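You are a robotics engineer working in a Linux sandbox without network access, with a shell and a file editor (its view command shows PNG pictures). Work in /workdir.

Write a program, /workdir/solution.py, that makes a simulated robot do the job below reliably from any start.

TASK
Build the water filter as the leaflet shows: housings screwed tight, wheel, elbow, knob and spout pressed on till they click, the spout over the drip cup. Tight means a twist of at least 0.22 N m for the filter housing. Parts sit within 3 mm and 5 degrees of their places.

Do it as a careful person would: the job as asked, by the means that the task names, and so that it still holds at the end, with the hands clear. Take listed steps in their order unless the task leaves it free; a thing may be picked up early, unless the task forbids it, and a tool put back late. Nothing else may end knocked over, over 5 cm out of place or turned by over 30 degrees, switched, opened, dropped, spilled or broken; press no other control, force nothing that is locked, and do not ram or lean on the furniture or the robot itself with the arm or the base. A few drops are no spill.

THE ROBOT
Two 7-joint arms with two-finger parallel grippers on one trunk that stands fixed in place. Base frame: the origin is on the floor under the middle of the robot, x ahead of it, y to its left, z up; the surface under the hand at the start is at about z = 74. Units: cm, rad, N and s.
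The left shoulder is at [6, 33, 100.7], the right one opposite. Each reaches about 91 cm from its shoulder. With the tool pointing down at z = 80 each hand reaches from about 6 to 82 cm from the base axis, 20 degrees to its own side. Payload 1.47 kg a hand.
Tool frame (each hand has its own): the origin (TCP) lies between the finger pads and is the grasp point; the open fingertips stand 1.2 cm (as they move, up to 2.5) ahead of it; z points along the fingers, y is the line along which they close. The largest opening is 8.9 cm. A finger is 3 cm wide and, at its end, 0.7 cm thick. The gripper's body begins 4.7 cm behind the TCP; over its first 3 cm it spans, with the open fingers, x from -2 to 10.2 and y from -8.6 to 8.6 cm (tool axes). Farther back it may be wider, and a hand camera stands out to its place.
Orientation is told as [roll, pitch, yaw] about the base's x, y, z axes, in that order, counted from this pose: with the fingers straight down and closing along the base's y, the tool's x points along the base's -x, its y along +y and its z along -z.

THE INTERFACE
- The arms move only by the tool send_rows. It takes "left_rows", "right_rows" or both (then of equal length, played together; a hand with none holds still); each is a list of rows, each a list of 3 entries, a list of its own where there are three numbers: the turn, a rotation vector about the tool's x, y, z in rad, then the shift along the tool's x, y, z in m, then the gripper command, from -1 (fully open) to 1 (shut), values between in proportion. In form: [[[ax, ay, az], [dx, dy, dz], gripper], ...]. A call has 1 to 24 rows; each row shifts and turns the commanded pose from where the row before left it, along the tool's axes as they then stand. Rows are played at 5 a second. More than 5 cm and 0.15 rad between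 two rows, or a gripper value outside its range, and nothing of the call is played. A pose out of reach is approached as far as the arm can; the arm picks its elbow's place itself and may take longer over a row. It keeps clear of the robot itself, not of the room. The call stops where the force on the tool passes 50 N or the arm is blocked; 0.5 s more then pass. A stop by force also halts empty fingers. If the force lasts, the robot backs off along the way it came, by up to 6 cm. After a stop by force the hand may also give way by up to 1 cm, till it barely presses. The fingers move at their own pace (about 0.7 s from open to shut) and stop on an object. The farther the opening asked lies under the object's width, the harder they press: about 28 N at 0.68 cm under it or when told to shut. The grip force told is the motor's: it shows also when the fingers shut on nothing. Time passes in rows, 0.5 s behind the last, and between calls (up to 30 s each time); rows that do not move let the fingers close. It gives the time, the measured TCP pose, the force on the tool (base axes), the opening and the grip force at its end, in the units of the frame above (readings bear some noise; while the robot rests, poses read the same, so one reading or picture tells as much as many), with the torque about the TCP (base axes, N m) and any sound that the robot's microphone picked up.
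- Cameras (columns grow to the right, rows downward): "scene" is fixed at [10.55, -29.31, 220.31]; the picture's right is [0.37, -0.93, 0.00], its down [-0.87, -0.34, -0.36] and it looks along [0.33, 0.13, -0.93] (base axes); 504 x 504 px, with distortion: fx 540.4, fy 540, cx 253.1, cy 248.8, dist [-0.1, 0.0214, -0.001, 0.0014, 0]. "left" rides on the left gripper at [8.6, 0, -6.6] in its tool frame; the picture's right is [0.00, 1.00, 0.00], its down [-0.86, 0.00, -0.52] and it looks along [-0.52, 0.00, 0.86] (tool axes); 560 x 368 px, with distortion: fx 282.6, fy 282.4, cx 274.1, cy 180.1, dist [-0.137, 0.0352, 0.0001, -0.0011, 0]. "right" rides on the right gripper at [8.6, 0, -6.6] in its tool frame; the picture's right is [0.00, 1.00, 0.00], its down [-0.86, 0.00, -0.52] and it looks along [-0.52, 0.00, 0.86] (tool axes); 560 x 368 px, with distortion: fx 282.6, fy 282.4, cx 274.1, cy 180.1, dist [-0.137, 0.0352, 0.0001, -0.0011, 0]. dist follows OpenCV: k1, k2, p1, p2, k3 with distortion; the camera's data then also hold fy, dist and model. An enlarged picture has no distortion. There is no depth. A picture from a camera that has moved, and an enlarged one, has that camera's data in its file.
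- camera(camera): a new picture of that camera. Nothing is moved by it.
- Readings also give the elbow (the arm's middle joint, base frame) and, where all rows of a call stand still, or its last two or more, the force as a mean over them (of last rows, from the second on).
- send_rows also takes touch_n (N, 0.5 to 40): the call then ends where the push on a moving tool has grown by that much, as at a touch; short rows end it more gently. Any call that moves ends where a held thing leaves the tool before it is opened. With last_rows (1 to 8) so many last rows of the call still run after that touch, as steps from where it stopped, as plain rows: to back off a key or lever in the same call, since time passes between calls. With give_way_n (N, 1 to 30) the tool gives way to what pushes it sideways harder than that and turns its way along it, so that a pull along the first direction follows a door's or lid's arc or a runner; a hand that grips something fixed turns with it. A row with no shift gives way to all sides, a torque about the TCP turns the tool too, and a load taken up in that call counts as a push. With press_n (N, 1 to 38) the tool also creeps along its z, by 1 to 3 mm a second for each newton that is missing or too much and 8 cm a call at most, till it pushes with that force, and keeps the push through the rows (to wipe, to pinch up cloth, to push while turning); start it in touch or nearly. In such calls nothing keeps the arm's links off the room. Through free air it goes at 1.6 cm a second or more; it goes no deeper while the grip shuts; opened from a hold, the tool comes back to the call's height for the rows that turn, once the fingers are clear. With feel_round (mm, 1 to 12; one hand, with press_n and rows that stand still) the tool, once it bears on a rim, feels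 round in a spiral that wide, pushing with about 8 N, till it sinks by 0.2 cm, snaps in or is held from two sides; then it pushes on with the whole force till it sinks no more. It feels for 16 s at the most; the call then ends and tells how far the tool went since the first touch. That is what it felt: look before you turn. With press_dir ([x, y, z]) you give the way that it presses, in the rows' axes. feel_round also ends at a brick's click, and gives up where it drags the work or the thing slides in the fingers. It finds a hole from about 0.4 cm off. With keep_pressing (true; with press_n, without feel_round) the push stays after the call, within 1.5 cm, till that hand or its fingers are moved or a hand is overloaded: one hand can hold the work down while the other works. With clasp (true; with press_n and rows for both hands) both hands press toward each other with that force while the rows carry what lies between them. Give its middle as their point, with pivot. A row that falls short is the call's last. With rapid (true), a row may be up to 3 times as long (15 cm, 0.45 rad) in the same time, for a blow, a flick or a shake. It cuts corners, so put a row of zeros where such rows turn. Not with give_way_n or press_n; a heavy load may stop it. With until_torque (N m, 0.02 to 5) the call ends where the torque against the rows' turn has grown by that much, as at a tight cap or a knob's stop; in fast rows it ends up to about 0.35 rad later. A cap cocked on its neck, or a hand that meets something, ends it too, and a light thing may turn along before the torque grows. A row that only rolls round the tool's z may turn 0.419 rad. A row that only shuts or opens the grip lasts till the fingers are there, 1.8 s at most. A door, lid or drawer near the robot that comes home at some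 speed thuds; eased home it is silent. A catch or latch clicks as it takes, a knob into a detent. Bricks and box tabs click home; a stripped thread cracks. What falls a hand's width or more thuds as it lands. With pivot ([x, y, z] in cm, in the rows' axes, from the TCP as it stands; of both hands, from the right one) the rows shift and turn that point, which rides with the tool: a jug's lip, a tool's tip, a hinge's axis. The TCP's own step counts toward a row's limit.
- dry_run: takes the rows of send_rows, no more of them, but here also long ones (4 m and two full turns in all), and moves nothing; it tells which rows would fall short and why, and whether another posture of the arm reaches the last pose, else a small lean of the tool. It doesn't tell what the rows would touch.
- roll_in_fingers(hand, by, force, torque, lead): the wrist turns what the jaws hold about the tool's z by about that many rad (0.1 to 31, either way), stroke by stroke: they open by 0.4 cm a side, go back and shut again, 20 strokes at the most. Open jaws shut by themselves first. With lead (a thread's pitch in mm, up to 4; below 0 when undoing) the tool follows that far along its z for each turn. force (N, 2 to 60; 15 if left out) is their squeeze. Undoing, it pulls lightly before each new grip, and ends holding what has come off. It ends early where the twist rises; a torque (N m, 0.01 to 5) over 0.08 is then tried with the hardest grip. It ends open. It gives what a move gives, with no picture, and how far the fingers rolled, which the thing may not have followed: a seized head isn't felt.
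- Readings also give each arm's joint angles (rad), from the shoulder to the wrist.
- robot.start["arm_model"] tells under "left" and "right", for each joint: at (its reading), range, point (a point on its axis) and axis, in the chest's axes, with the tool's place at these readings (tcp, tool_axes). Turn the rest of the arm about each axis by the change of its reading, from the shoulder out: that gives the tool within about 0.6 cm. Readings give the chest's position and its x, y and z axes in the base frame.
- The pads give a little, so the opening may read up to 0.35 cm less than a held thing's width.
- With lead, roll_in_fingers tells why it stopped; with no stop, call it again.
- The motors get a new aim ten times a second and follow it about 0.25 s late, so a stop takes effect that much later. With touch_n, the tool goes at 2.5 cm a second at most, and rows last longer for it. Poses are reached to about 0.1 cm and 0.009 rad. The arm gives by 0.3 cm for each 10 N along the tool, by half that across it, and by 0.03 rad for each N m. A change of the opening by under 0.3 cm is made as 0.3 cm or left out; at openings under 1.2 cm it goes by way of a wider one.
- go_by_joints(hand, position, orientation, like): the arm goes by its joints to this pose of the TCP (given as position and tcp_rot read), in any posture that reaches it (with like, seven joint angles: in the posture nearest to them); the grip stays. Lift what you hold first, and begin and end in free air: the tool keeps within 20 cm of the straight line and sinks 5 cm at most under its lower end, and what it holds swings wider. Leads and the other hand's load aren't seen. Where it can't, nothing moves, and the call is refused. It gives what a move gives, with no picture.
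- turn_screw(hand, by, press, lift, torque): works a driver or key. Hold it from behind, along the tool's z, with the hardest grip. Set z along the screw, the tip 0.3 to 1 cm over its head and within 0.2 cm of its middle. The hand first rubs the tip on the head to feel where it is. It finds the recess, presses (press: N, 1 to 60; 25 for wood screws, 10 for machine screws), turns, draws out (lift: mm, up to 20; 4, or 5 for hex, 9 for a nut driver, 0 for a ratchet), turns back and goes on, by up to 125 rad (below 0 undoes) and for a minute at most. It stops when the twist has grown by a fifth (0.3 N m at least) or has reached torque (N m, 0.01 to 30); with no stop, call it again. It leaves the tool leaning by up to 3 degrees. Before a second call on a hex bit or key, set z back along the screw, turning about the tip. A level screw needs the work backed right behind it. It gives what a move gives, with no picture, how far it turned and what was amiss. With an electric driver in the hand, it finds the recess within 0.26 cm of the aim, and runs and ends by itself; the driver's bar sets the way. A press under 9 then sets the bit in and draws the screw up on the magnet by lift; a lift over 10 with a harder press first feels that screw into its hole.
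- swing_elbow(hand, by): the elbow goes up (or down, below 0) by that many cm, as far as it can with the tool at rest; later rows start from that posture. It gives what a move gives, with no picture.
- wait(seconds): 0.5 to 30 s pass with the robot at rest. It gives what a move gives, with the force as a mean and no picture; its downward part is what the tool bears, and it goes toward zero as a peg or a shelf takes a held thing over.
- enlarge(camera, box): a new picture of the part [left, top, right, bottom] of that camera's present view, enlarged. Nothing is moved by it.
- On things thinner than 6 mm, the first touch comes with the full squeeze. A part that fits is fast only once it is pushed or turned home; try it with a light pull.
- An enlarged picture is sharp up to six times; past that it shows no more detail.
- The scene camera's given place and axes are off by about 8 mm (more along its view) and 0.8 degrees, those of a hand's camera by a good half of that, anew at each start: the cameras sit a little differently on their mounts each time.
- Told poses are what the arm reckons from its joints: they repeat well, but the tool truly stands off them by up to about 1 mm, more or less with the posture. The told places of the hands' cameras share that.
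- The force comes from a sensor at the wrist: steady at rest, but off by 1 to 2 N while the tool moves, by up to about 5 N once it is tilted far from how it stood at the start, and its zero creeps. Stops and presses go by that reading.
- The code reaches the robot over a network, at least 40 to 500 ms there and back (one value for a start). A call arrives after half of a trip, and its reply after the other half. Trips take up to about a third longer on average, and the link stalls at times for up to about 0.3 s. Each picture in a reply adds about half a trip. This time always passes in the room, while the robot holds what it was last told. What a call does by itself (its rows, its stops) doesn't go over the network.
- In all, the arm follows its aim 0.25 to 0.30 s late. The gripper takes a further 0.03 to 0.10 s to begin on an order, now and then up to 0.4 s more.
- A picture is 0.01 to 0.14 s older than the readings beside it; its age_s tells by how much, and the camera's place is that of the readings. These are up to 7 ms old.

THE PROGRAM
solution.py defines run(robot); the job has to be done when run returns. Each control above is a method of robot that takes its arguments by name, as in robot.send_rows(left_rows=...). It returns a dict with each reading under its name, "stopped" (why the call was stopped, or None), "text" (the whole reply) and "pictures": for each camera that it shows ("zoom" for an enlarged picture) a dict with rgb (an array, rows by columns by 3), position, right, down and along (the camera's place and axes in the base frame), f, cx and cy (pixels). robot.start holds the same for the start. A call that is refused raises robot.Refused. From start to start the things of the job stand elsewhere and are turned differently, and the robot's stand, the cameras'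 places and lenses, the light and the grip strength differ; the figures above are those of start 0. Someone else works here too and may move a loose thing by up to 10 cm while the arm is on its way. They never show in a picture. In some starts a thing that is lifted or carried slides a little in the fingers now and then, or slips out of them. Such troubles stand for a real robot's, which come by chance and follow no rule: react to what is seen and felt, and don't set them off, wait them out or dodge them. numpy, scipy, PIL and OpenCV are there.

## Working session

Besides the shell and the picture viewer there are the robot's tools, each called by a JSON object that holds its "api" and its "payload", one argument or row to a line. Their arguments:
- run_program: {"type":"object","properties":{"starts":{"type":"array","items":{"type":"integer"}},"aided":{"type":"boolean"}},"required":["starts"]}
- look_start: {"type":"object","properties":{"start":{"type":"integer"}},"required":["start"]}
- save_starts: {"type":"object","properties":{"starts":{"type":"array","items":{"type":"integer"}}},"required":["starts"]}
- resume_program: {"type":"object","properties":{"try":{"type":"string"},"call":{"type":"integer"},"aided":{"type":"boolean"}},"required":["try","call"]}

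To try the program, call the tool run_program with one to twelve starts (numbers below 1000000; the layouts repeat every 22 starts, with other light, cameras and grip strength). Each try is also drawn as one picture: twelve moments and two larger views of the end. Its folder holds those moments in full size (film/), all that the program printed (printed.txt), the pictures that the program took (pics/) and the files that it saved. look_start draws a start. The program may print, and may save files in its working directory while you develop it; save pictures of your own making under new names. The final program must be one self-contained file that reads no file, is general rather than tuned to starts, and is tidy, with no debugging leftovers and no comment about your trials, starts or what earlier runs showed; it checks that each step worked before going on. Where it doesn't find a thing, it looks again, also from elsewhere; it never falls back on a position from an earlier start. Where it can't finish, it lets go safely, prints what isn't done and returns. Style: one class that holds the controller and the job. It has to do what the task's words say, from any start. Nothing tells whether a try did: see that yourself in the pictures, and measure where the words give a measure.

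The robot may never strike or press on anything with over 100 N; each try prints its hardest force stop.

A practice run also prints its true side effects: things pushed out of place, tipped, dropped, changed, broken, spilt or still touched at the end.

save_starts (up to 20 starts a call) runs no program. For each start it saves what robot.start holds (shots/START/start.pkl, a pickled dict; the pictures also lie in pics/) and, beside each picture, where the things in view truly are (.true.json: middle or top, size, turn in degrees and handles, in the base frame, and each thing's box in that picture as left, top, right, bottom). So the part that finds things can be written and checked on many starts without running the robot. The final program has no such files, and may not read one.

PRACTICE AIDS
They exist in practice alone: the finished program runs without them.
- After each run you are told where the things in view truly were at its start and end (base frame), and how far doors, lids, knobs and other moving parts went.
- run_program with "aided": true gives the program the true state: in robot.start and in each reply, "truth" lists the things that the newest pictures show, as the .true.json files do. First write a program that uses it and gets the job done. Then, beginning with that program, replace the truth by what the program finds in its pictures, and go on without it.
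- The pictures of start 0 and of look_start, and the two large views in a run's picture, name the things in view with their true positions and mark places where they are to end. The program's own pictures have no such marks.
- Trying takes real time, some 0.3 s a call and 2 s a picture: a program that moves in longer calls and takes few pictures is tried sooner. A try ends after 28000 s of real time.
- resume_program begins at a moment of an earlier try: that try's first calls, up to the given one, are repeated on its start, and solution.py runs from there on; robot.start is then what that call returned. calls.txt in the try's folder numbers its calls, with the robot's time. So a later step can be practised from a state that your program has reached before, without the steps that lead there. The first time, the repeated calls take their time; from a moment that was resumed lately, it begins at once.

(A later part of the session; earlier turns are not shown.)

{"api": "run_program", "payload": {
  "starts": [0],
  "aided": true
}}

```text
start 0: the program ran to its end; ended at 8 s after 16 calls; force stops 0; side effects: none; picture: runs/003_start0/film.png
truly, at the start (base frame, cm): water filter base middle [62.9, -14.2, 76.4], turned -86.0 degrees; sealing ring middle [47.8, 28.2, 75.4], turned 95.0 degrees; sediment cartridge middle [92.6, 25.4, 77.5], turned 107.0 degrees; cartridge cap middle [86.9, -40.4, 75.1], turned -107.0 degrees; sealing ring middle [48.5, 20.7, 75.4], turned 95.0 degrees; carbon cartridge middle [46.1, -0.8, 77.5], turned 16.0 degrees; cartridge cap middle [48.0, -47.4, 75.1], turned -41.0 degrees; sealing ring middle [49.1, 13.3, 75.4], turned 95.0 degrees; mineral cartridge middle [70.4, 26.5, 77.5], turned 25.0 degrees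; cartridge cap middle [56.3, -50.3, 75.1], turned -76.0 degrees; top bar middle [75.4, -13.5, 75.4], turned -90.0 degrees; spout collar middle [47.6, -25.9, 75.0], turned -167.0 degrees; drip cup middle [40.2, -13.4, 75.1], turned 115.0 degrees; drip grid middle [86.0, -51.9, 75.3], turned 15.0 degrees; filter housing middle [65.8, 19.6, 76.7], turned 3.0 degrees; filter housing middle [70.3, 10.4, 76.7], turned 9.0 degrees
truly, at the end (base frame, cm): water filter base middle [62.9, -14.2, 76.4], turned -86.0 degrees; sealing ring middle [47.8, 28.2, 75.4], turned 95.0 degrees; sediment cartridge middle [92.6, 25.4, 77.5], turned 107.0 degrees; cartridge cap middle [86.9, -40.4, 75.1], turned -107.0 degrees; sealing ring middle [48.5, 20.7, 75.4], turned 95.0 degrees; carbon cartridge middle [46.1, -0.8, 77.5], turned 16.0 degrees; cartridge cap middle [48.0, -47.4, 75.1], turned -41.0 degrees; sealing ring middle [49.1, 13.3, 75.4], turned 95.0 degrees; mineral cartridge middle [70.4, 26.5, 77.5], turned 25.0 degrees; cartridge cap middle [56.3, -50.3, 75.1], turned -76.0 degrees; top bar middle [75.4, -13.5, 75.4], turned -90.0 degrees; spout collar middle [47.6, -25.9, 75.0], turned -167.0 degrees; drip cup middle [40.2, -13.4, 75.1], turned 115.0 degrees; drip grid middle [86.0, -51.9, 75.3], turned 15.0 degrees; filter housing middle [65.8, 19.6, 76.7], turned 3.0 degrees; filter housing middle [70.3, 10.4, 76.7], turned 9.0 degrees
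 'age_s': 0.089, 'rgb': (504, 504, 3)}
4.53 times; it has an f, cx and cy of its own {'position': array([ 10.55, -29.31, 220.31]), 'right': array([ 0.3668, -0.9303,  0.    ]), 'down': array([-0.8697, -0.3429, -0.3551]), 'along': array([ 0.3303,  0.1302, -0.9348]), 'f': 2446.8, 'cx': 563.2, 'cy': 543.6, 'age_s': 0.089, 'rgb': (504, 504, 3)}
3.83 times; it has an f, cx and cy of its own {'position': array([ 10.55, -29.31, 220.31]), 'right': array([ 0.3668, -0.9303,  0.    ]), 'down': array([-0.8697, -0.3429, -0.3551]), 'along': array([ 0.3303,  0.1302, -0.9348]), 'f': 2068.2, 'cx': 592.3, 'cy': 169.5, 'age_s': 0.069, 'rgb': (504, 504, 3)}
t: 7.8
left_position: [29.98, 45.01, 105.11]
left_tcp_rot: [0.0, 0.0, 0.001]
left_wrist_force: [0.1, 0.0, 0.1]
left_moment: [0.0, 0.02, 0.01]
left_finger_gap: 8.88
left_grip_force: 0.1
left_joint angles: [0.726, -1.101, -0.667, 2.363, -0.595, 1.742, -2.871]
left_elbow: [-10.0, 51.61, 117.59]
right_position: [68.03, -13.99, 100.05]
right_tcp_rot: [0.0, -0.494, -0.003]
right_wrist_force: [0.4, -0.9, 1.1]
right_moment: [0.14, 0.1, 0.07]
right_finger_gap: 8.88
right_grip_force: 0.0
right_joint angles: [1.11, 0.408, -0.888, 1.77, 0.258, 0.641, -2.969]
right_elbow: [16.21, -21.71, 126.27]
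right joints allow a turn about the tool's z of: [6.283, -0.175]
chest position: [0.01, -0.0, 100.72]
chest axes: [[1.0, 0.0001, 0.0], [-0.0001, 1.0, 0.0], [0.0, 0.0, 1.0]]
stops so far: 1
dict_keys(['stopped', 'text', 't', 'left_position', 'left_tcp_rot', 'left_wrist_force', 'left_moment', 'left_finger_gap', 'left_grip_force', 'left_joint angles', 'left_elbow', 'right_position', 'right_tcp_rot', 'right_wrist_force', 'right_moment', 'right_finger_gap', 'right_grip_force', 'right_joint angles', 'right_elbow', "right joints allow a turn about the tool's z of", 'chest position', 'chest axes', 'stops so far', 'truth', 'pictures']) dict_keys([])
1.39 times; it has an f, cx and cy of its own {'position': array([ 57.29, -13.95, 101.69]), 'right': array([0.0016, 1.    , 0.0012]), 'down': array([ 0.5088, -0.0018,  0.8608]), 'along': array([ 8.608e-01, -8.000e-04, -5.088e-01]), 'f': 391.9, 'cx': 268.9, 'cy': 280.0, 'age_s': 0.096, 'rgb': (369, 560, 3)}
1.40 times; it has an f, cx and cy of its own {'position': array([ 57.3 , -13.96, 101.72]), 'right': array([0.0015, 1.    , 0.0022]), 'down': array([ 0.5072, -0.0026,  0.8618]), 'along': array([ 8.618e-01, -2.000e-04, -5.072e-01]), 'f': 395.6, 'cx': 268.9, 'cy': 120.6, 'age_s': 0.086, 'rgb': (369, 560, 3)}
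```

```bash
cd /workdir; ls -R runs/003_start0; cat runs/003_start0/calls.txt | cut -c1-200
```

```text
runs/003_start0:
calls.txt
film
film.png
pics
printed.txt
solution.py

runs/003_start0/film:
00_0s.png
01_0s.png
02_0s.png
03_5s.png
04_5s.png
05_5s.png
06_5s.png
07_5s.png
08_5s.png
09_8s.png
10_8s.png
11_8s.png

runs/003_start0/pics:
000_left.json
000_left.png
000_right.json
000_right.png
000_scene.json
000_scene.png
003_scene.json
003_scene.png
004_zoom.json
004_zoom.png
005_zoom.json
005_zoom.png
006_zoom.json
006_zoom.png
007_zoom.json
007_zoom.png
008_zoom.json
008_zoom.png
009_zoom.json
009_zoom.png
010_zoom.json
010_zoom.png
011_zoom.json
011_zoom.png
012_zoom.json
012_zoom.png
014_right.json
014_right.png
015_zoom.json
015_zoom.png
016_zoom.json
016_zoom.png
1 3.0 s send_rows
2 4.8 s send_rows
3 4.9 s camera
4 5.0 s enlarge
5 5.1 s enlarge
6 5.2 s enlarge
7 5.3 s enlarge
8 5.4 s enlarge
9 5.5 s enlarge
10 5.5 s enlarge
11 5.7 s enlarge
12 5.7 s enlarge
13 7.8 s send_rows
14 7.8 s camera
15 7.9 s enlarge
16 8.0 s enlarge
```

View /workdir/runs/003_start0/film.png

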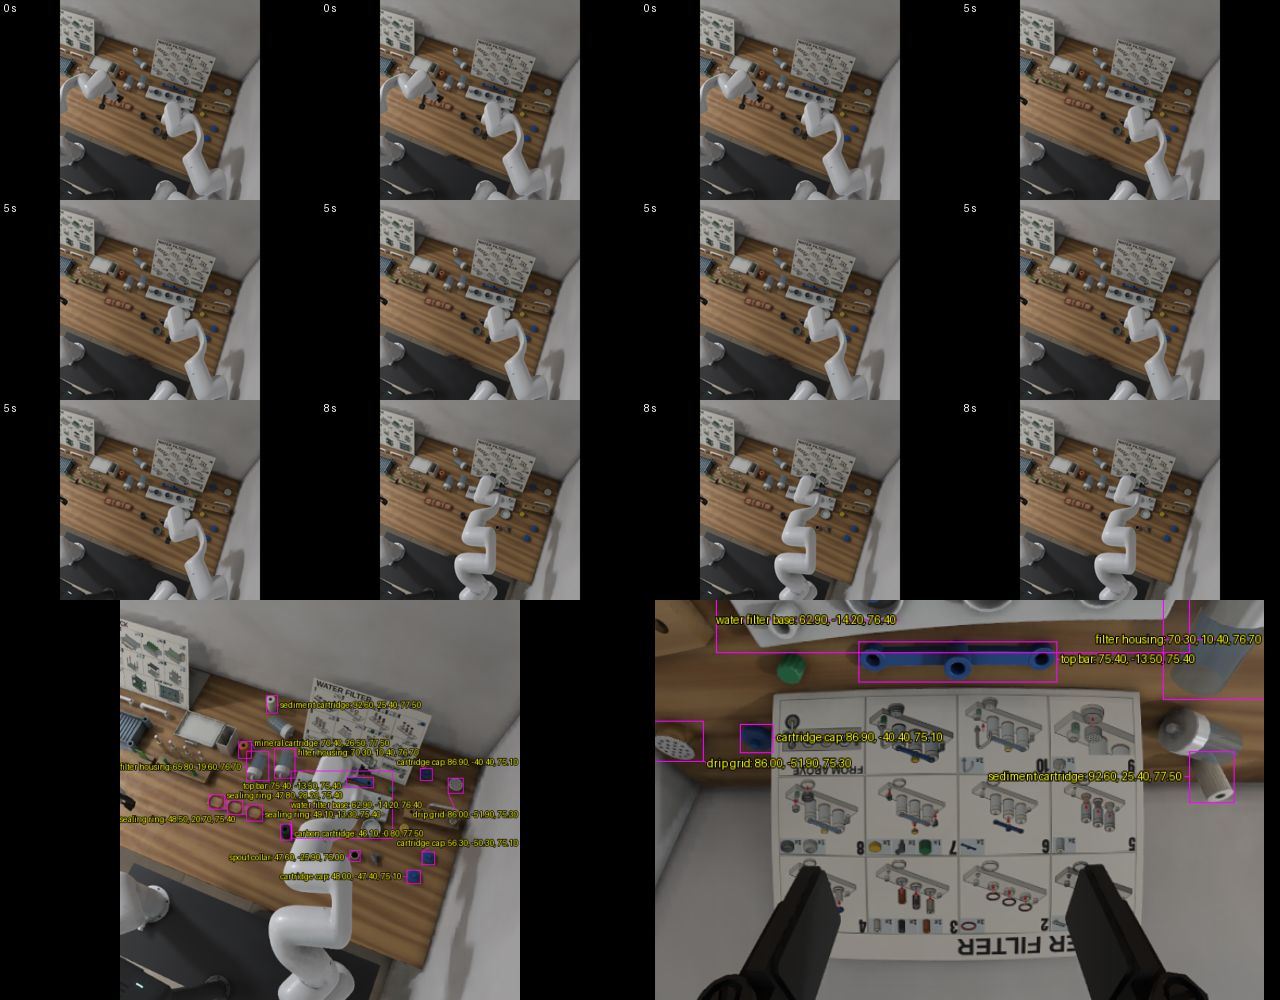

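```bash
cd /workdir; mkdir -p v; python3 -c "
from PIL import Image
a=Image.open('runs/003_start0/pics/016_zoom.png').rotate(180).resize((1400,922),Image.LANCZOS); a.save('v/a.png')
ims=[Image.open(f'runs/003_start0/pics/{i:03d}_zoom.png') for i in (5,6,7,8)]
m=Image.new('RGB',(1008,1008))
for i,im in enumerate(ims): m.paste(im,((i%2)*504,(i//2)*504))
m.save('v/b.png')
ims=[Image.open(f'runs/003_start0/pics/{i:03d}_zoom.png') for i in (9,10,11,12)]
m=Image.new('RGB',(1008,1008))
for i,im in enumerate(ims): m.paste(im,((i%2)*504,(i//2)*504))
m.save('v/c.png')
"
```

```text
(no output)
```

View /workdir/v/a.png

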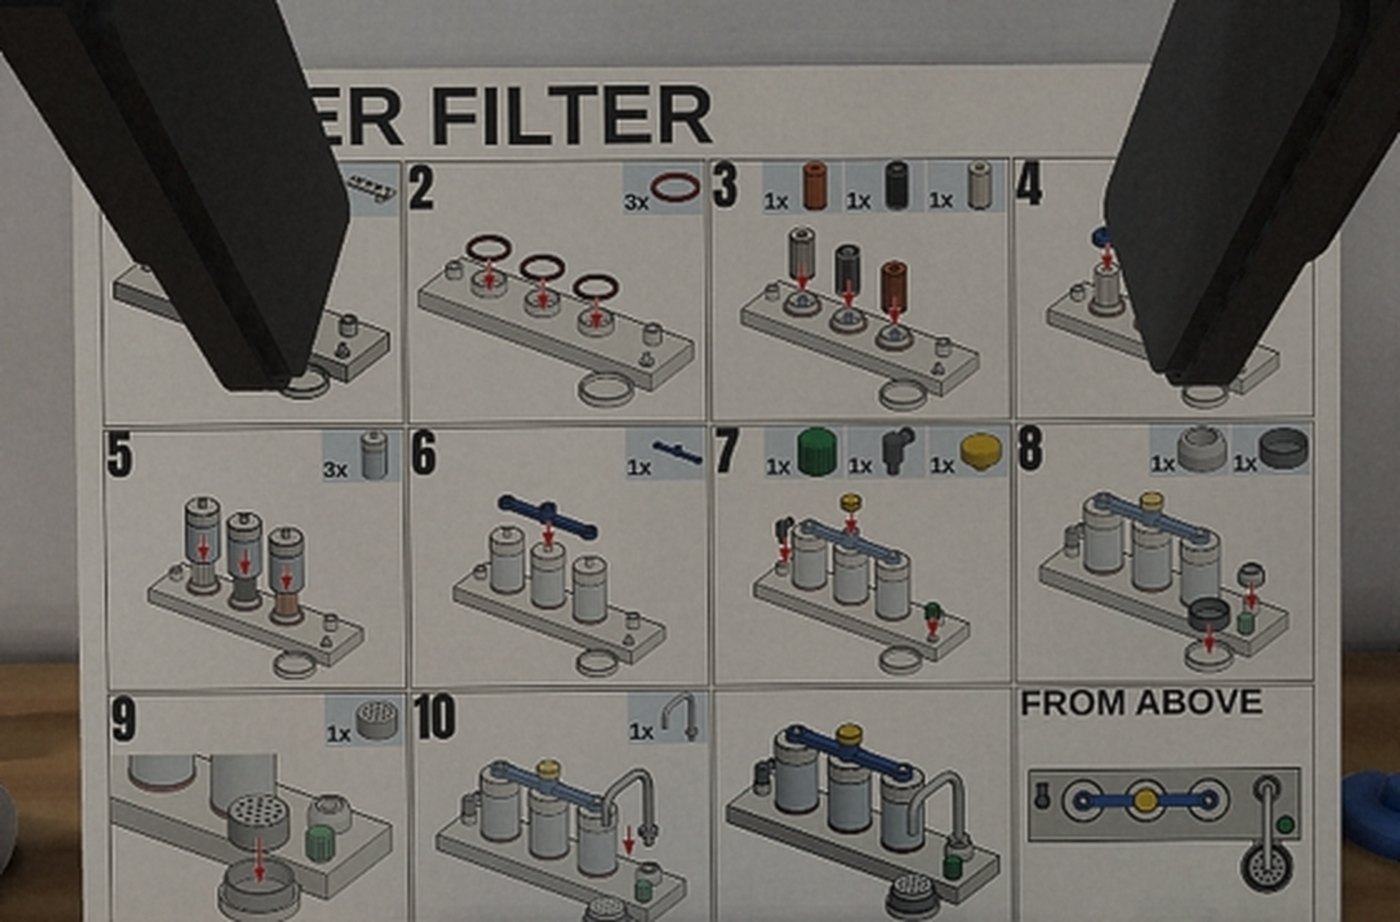

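View /workdir/v/c.png

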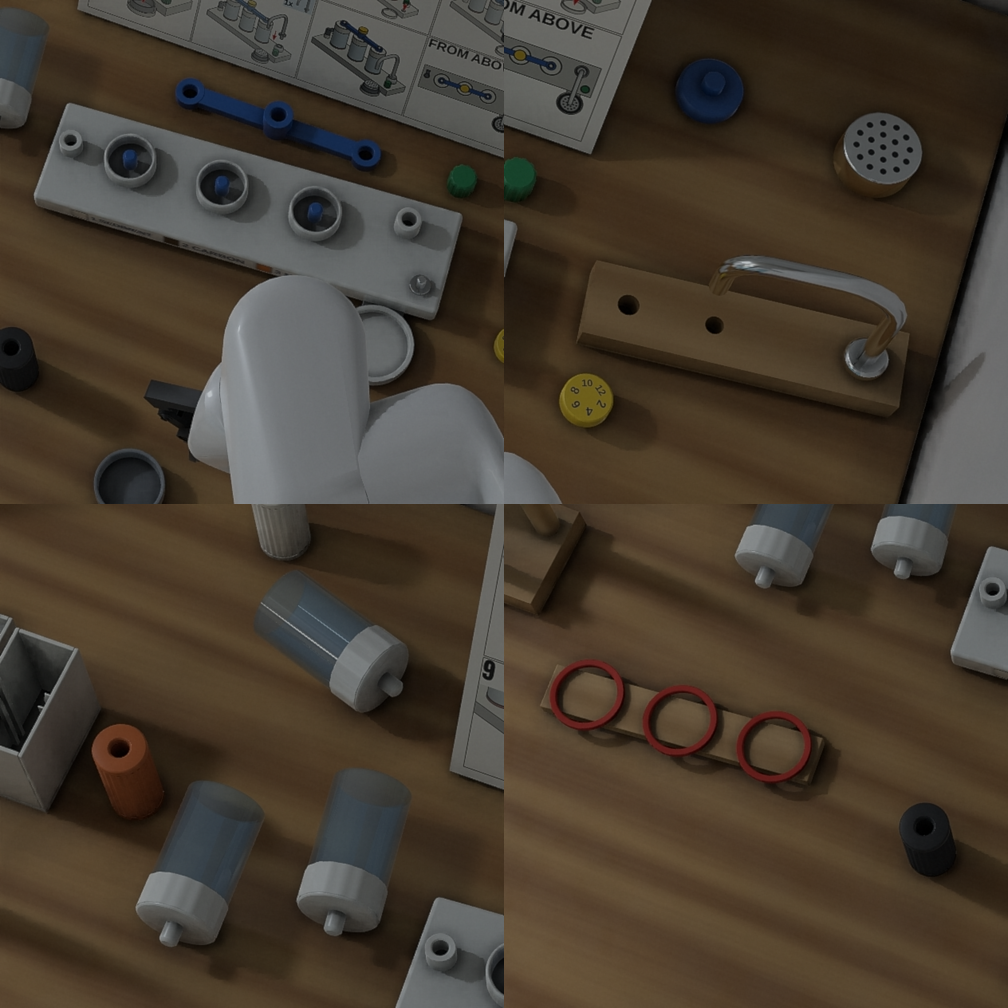

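```bash
cd /workdir; cat > solution.py <<'E'
import numpy as np
from scipy.spatial.transform import Rotation as Rot
from PIL import Image
import pickle
R0=np.diag([-1.,1,-1])
def run(robot):
    def pose(r,h): return np.array(r[h+'_position'],float), Rot.from_euler('xyz',r[h+'_tcp_rot']).as_matrix()@R0
    st={'r':robot.start}
    def move(h,p,R,g=-1):
        p0,Ra=pose(st['r'],h); p=np.array(p,float)
        rv=Rot.from_matrix(Ra.T@R).as_rotvec()
        n=int(max(np.ceil(np.linalg.norm(p-p0)/4.5),np.ceil(np.linalg.norm(rv)/.14),1))
        rows=[];Rc=Ra
        for i in range(n):
            rows.append([list(rv/n),list(Rc.T@(p-p0)/n/100),g]); Rc=Rc@Rot.from_rotvec(rv/n).as_matrix()
        for i in range(0,n,24):
            st['r']=robot.send_rows(**{h+'_rows':rows[i:i+24]})
        print(st['r']['text']); print([ (t['name'],t['centre']) for t in st['r']['truth']])
    move('left',[30,45,105],R0)
    Rv=Rot.from_euler('y',-0.5).as_matrix()@R0
    move('right',[68,-14,106],Rv)
    r=robot.camera(camera='right')
    print(r['truth'])
    move('right',[68,-14,108],Rot.from_euler('y',-0.65).as_matrix()@R0)
    r=robot.camera(camera='right')
    for j in range(3):
      for i in range(3):
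        r=robot.enlarge(camera='right',box=[130+i*100,40+j*66,130+i*100+120,40+j*66+80])
        print(len(r['truth']),[t['name'] for t in r['truth']])
    move('right',[15,-55,105],R0)
    r=robot.camera(camera='scene')
    for b in ([235,95,320,180],[310,110,395,195],[230,140,315,225],[305,155,390,240],[205,200,290,285],[270,220,355,305],[340,200,450,310],[220,280,320,380],[300,280,400,380]):
        r=robot.enlarge(camera='scene',box=b)
        print(len(r['truth']),r['truth'])
E
python3 -c "
from PIL import Image
import pickle
for k in range(2):
  m=Image.new('RGB',(504*4,440*3))
  for i in range(10):
    s=pickle.load(open(f'shots/{k*10+i}/start.pkl','rb'))
    m.paste(Image.fromarray(s['pictures']['scene']['rgb']).crop((0,30,504,470)),((i%4)*504,(i//4)*440))
  m.save(f'v/o{k}.png')
"
```

```text
(no output)
```

{"api": "run_program", "payload": {
  "starts": [0],
  "aided": true
}}

```text
start 0: the program ran to its end; ended at 11 s after 25 calls; force stops 0; side effects: none; picture: runs/004_start0/film.png
truly, at the start (base frame, cm): water filter base middle [62.9, -14.2, 76.4], turned -86.0 degrees; sealing ring middle [47.8, 28.2, 75.4], turned 95.0 degrees; sediment cartridge middle [92.6, 25.4, 77.5], turned 107.0 degrees; cartridge cap middle [86.9, -40.4, 75.1], turned -107.0 degrees; sealing ring middle [48.5, 20.7, 75.4], turned 95.0 degrees; carbon cartridge middle [46.1, -0.8, 77.5], turned 16.0 degrees; cartridge cap middle [48.0, -47.4, 75.1], turned -41.0 degrees; sealing ring middle [49.1, 13.3, 75.4], turned 95.0 degrees; mineral cartridge middle [70.4, 26.5, 77.5], turned 25.0 degrees; cartridge cap middle [56.3, -50.3, 75.1], turned -76.0 degrees; top bar middle [75.4, -13.5, 75.4], turned -90.0 degrees; spout collar middle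 [47.6, -25.9, 75.0], turned -167.0 degrees; drip cup middle [40.2, -13.4, 75.1], turned 115.0 degrees; drip grid middle [86.0, -51.9, 75.3], turned 15.0 degrees; filter housing middle [65.8, 19.6, 76.7], turned 3.0 degrees; filter housing middle [70.3, 10.4, 76.7], turned 9.0 degrees
truly, at the end (base frame, cm): water filter base middle [62.9, -14.2, 76.4], turned -86.0 degrees; sealing ring middle [47.8, 28.2, 75.4], turned 95.0 degrees; sediment cartridge middle [92.6, 25.4, 77.5], turned 107.0 degrees; cartridge cap middle [86.9, -40.4, 75.1], turned -107.0 degrees; sealing ring middle [48.5, 20.7, 75.4], turned 95.0 degrees; carbon cartridge middle [46.1, -0.8, 77.5], turned 16.0 degrees; cartridge cap middle [48.0, -47.4, 75.1], turned -41.0 degrees; sealing ring middle [49.1, 13.3, 75.4], turned 95.0 degrees; mineral cartridge middle [70.4, 26.5, 77.5], turned 25.0 degrees; cartridge cap middle [56.3, -50.3, 75.1], turned -76.0 degrees; top bar middle [75.4, -13.5, 75.4], turned -90.0 degrees; spout collar middle [47.6, -25.9, 75.0], turned -167.0 degrees; drip cup middle [40.2, -13.4, 75.1], turned 115.0 degrees; drip grid middle [86.0, -51.9, 75.3], turned 15.0 degrees; filter housing middle [65.8, 19.6, 76.7], turned 3.0 degrees; filter housing middle [70.3, 10.4, 76.7], turned 9.0 degrees
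8], 'yaw': 3.0, 'tilt': 90, 'foot_top_z': [73.9, 79.4]}, {'name': 'filter housing', 'centre': [70.3, 10.4, 76.7], 'size': [5.4, 5.4, 10.8], 'yaw': 9.0, 'tilt': 90, 'foot_top_z': [73.9, 79.4]}, {'name': 'filter housing', 'centre': [84.7, 17.6, 76.7], 'size': [5.4, 5.4, 10.8], 'yaw': 72.0, 'tilt': 90, 'foot_top_z': [73.9, 79.4]}]
16 [{'name': 'water filter base', 'centre': [62.9, -14.2, 76.4], 'size': [36.0, 16.6, 4.8], 'yaw': -86.0, 'tilt': 0, 'foot_top_z': [74.0, 78.8]}, {'name': 'sealing ring', 'centre': [47.8, 28.2, 75.4], 'size': [5.5, 5.5, 0.5], 'yaw': 95.0, 'tilt': 0, 'foot_top_z': [75.2, 75.7]}, {'name': 'sediment cartridge', 'centre': [92.6, 25.4, 77.5], 'size': [3.5, 3.5, 7.0], 'yaw': 107.0, 'tilt': 0, 'foot_top_z': [74.0, 81.0]}, {'name': 'cartridge cap', 'centre': [86.9, -40.4, 75.1], 'size': [4.3, 4.3, 2.2], 'yaw': -107.0, 'tilt': 0, 'foot_top_z': [74.0, 76.2]}, {'name': 'sealing ring', 'centre': [48.5, 20.7, 75.4], 'size': [5.5, 5.5, 0.5], 'yaw': 95.0, 'tilt': 0, 'foot_top_z': [75.2, 75.7]}, {'name': 'carbon cartridge', 'centre': [46.1, -0.8, 77.5], 'size': [3.5, 3.5, 7.0], 'yaw': 16.0, 'tilt': 0, 'foot_top_z': [74.0, 81.0]}, {'name': 'cartridge cap', 'centre': [48.0, -47.4, 75.1], 'size': [4.3, 4.3, 2.2], 'yaw': -41.0, 'tilt': 0, 'foot_top_z': [74.0, 76.2]}, {'name': 'sealing ring', 'centre': [49.1, 13.3, 75.4], 'size': [5.5, 5.5, 0.5], 'yaw': 95.0, 'tilt': 0, 'foot_top_z': [75.2, 75.7]}, {'name': 'mineral cartridge', 'centre': [70.4, 26.5, 77.5], 'size': [3.5, 3.5, 7.0], 'yaw': 25.0, 'tilt': 0, 'foot_top_z': [74.0, 81.0]}, {'name': 'cartridge cap', 'centre': [56.3, -50.3, 75.1], 'size': [4.3, 4.3, 2.2], 'yaw': -76.0, 'tilt': 0, 'foot_top_z': [74.0, 76.2]}, {'name': 'top bar', 'centre': [75.4, -13.5, 75.4], 'size': [19.1, 2.5, 2.8], 'yaw': -90.0, 'tilt': 0,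 'foot_top_z': [74.0, 76.8]}, {'name': 'spout collar', 'centre': [47.6, -25.9, 75.0], 'size': [3.5, 3.5, 2.0], 'yaw': -167.0, 'tilt': 0, 'foot_top_z': [74.0, 75.9]}, {'name': 'drip cup', 'centre': [40.2, -13.4, 75.1], 'size': [5.8, 5.8, 2.2], 'yaw': 115.0, 'tilt': 0, 'foot_top_z': [74.0, 76.2]}, {'name': 'drip grid', 'centre': [86.0, -51.9, 75.3], 'size': [5.1, 5.1, 2.6], 'yaw': 15.0, 'tilt': 0, 'foot_top_z': [74.0, 76.6]}, {'name': 'filter housing', 'centre': [65.8, 19.6, 76.7], 'size': [5.4, 5.4, 10.8], 'yaw': 3.0, 'tilt': 90, 'foot_top_z': [73.9, 79.4]}, {'name': 'filter housing', 'centre': [70.3, 10.4, 76.7], 'size': [5.4, 5.4, 10.8], 'yaw': 9.0, 'tilt': 90, 'foot_top_z': [73.9, 79.4]}]
```

View /workdir/v/o0.png

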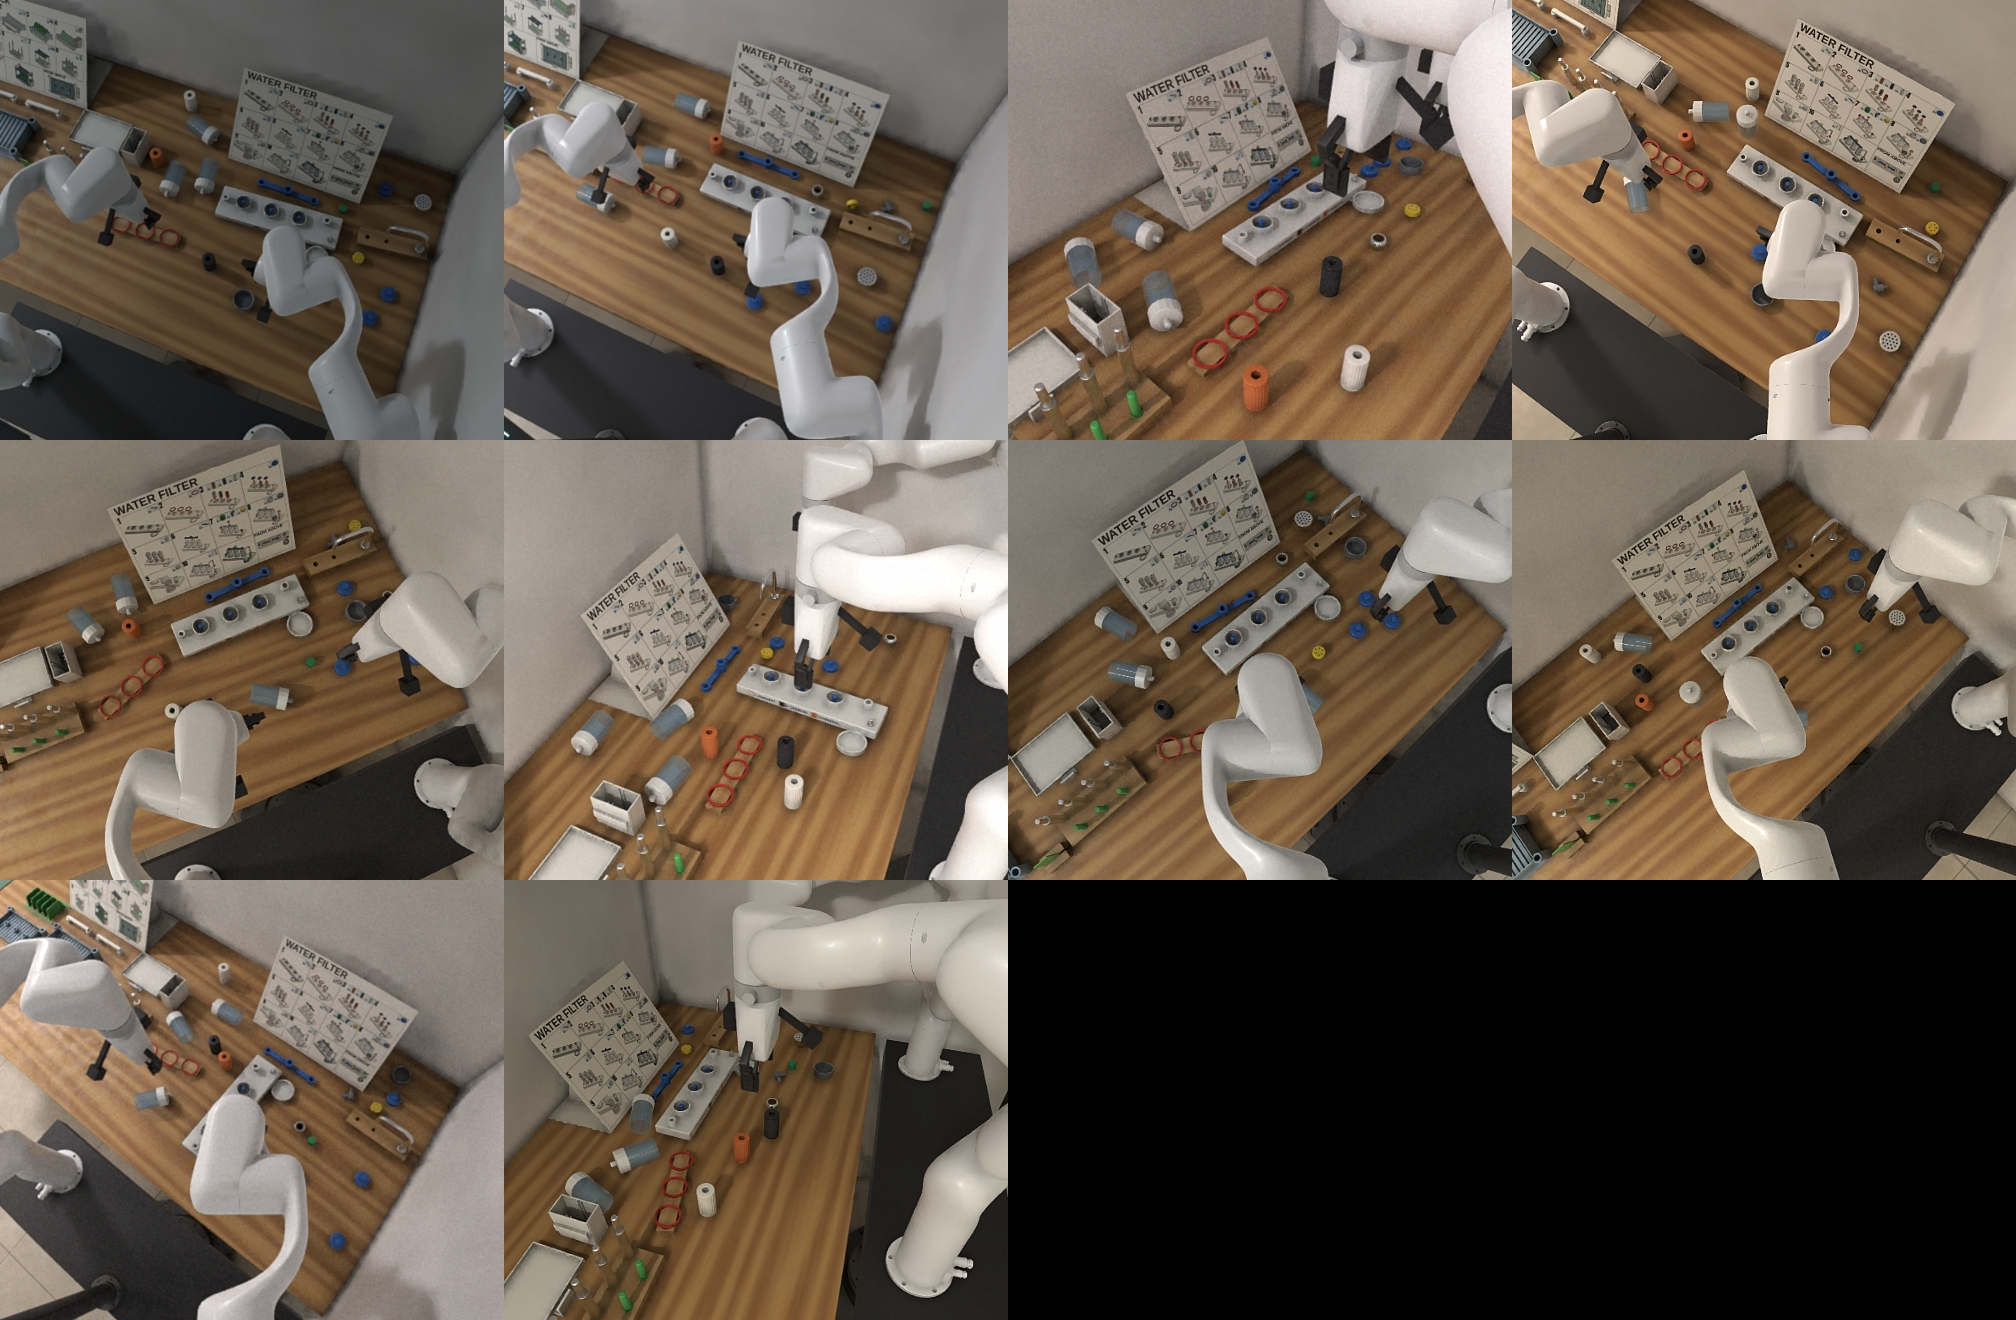

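View /workdir/v/o1.png

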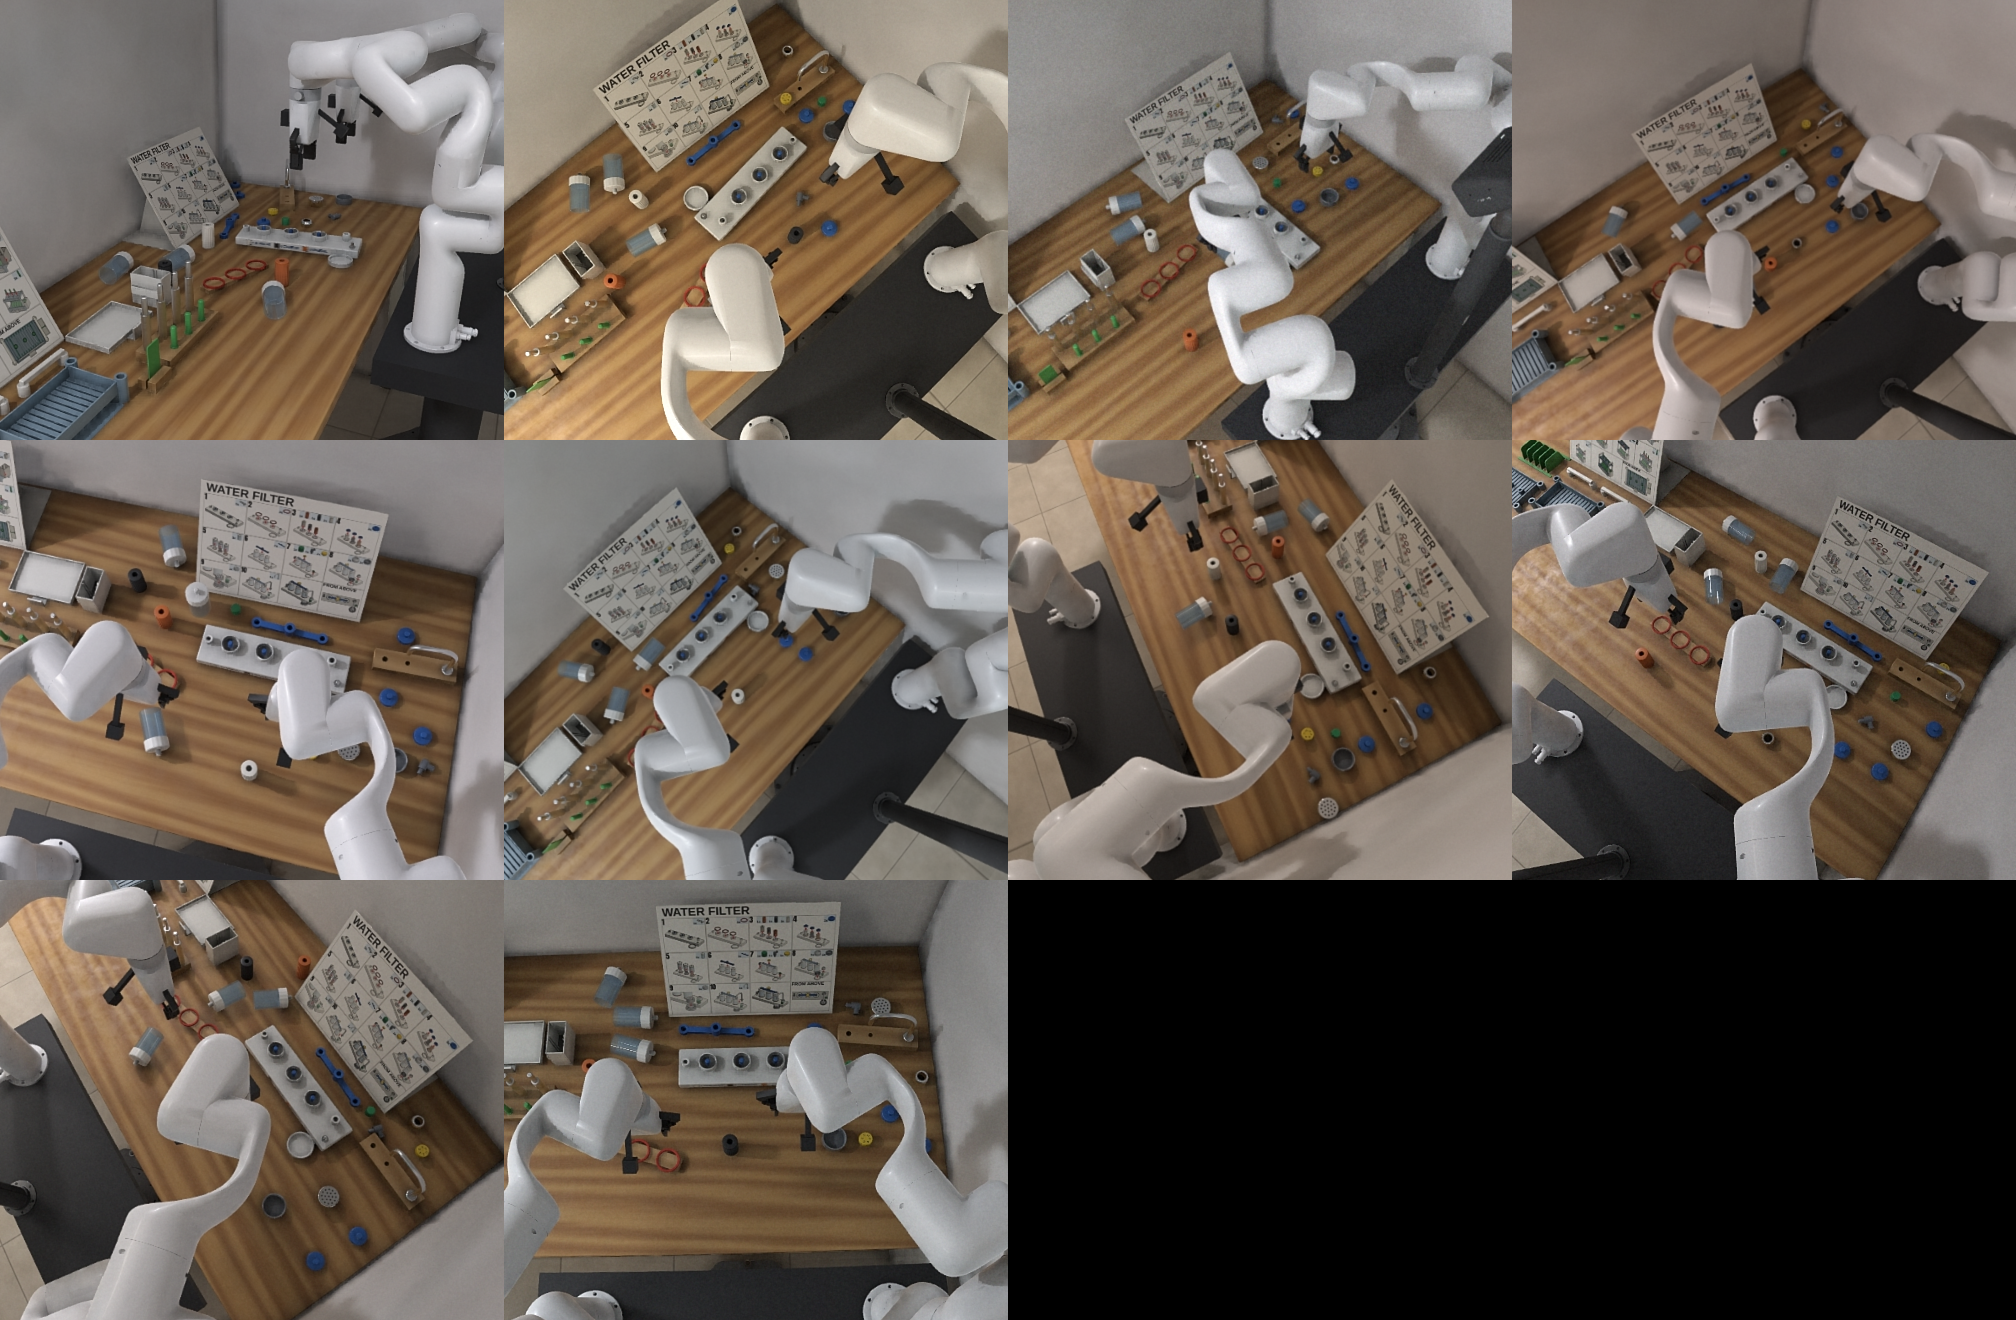

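```bash
cd /workdir; ls runs/004_start0/pics | grep png | tr '\n' ' '; python3 -c "
from PIL import Image
import glob
fs=sorted(glob.glob('runs/004_start0/pics/*zoom.png'))
m=Image.new('RGB',(560*3,373*3))
for i,f in enumerate(fs[:9]): m.paste(Image.open(f),((i%3)*560,(i//3)*373))
m=m.rotate(180).point(lambda v:min(255,int(v*1.7))); m.save('v/a.png')
m=Image.new('RGB',(504*3,504*2))
for i,f in enumerate(fs[13:]): m.paste(Image.open(f),((i%3)*504,(i//3)*504))
m.point(lambda v:min(255,int(v*1.5))).save('v/b.png')
"; grep -o "'name': '[a-z ]*'" runs/004_start0/printed.txt | sort | uniq -c
```

```text
000_left.png 000_right.png 000_scene.png 004_right.png 006_right.png 007_zoom.png 008_zoom.png 009_zoom.png 010_zoom.png 011_zoom.png 012_zoom.png 013_zoom.png 014_zoom.png 015_zoom.png 017_scene.png 018_zoom.png 019_zoom.png 020_zoom.png 021_zoom.png 022_zoom.png 023_zoom.png 024_zoom.png 025_zoom.png 026_zoom.png      10 'name': 'carbon cartridge'
     22 'name': 'cartridge cap'
     10 'name': 'drip cup'
     10 'name': 'drip grid'
     28 'name': 'filter housing'
     10 'name': 'mineral cartridge'
     30 'name': 'sealing ring'
     10 'name': 'sediment cartridge'
     10 'name': 'spout collar'
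     10 'name': 'top bar'
     10 'name': 'water filter base'
```

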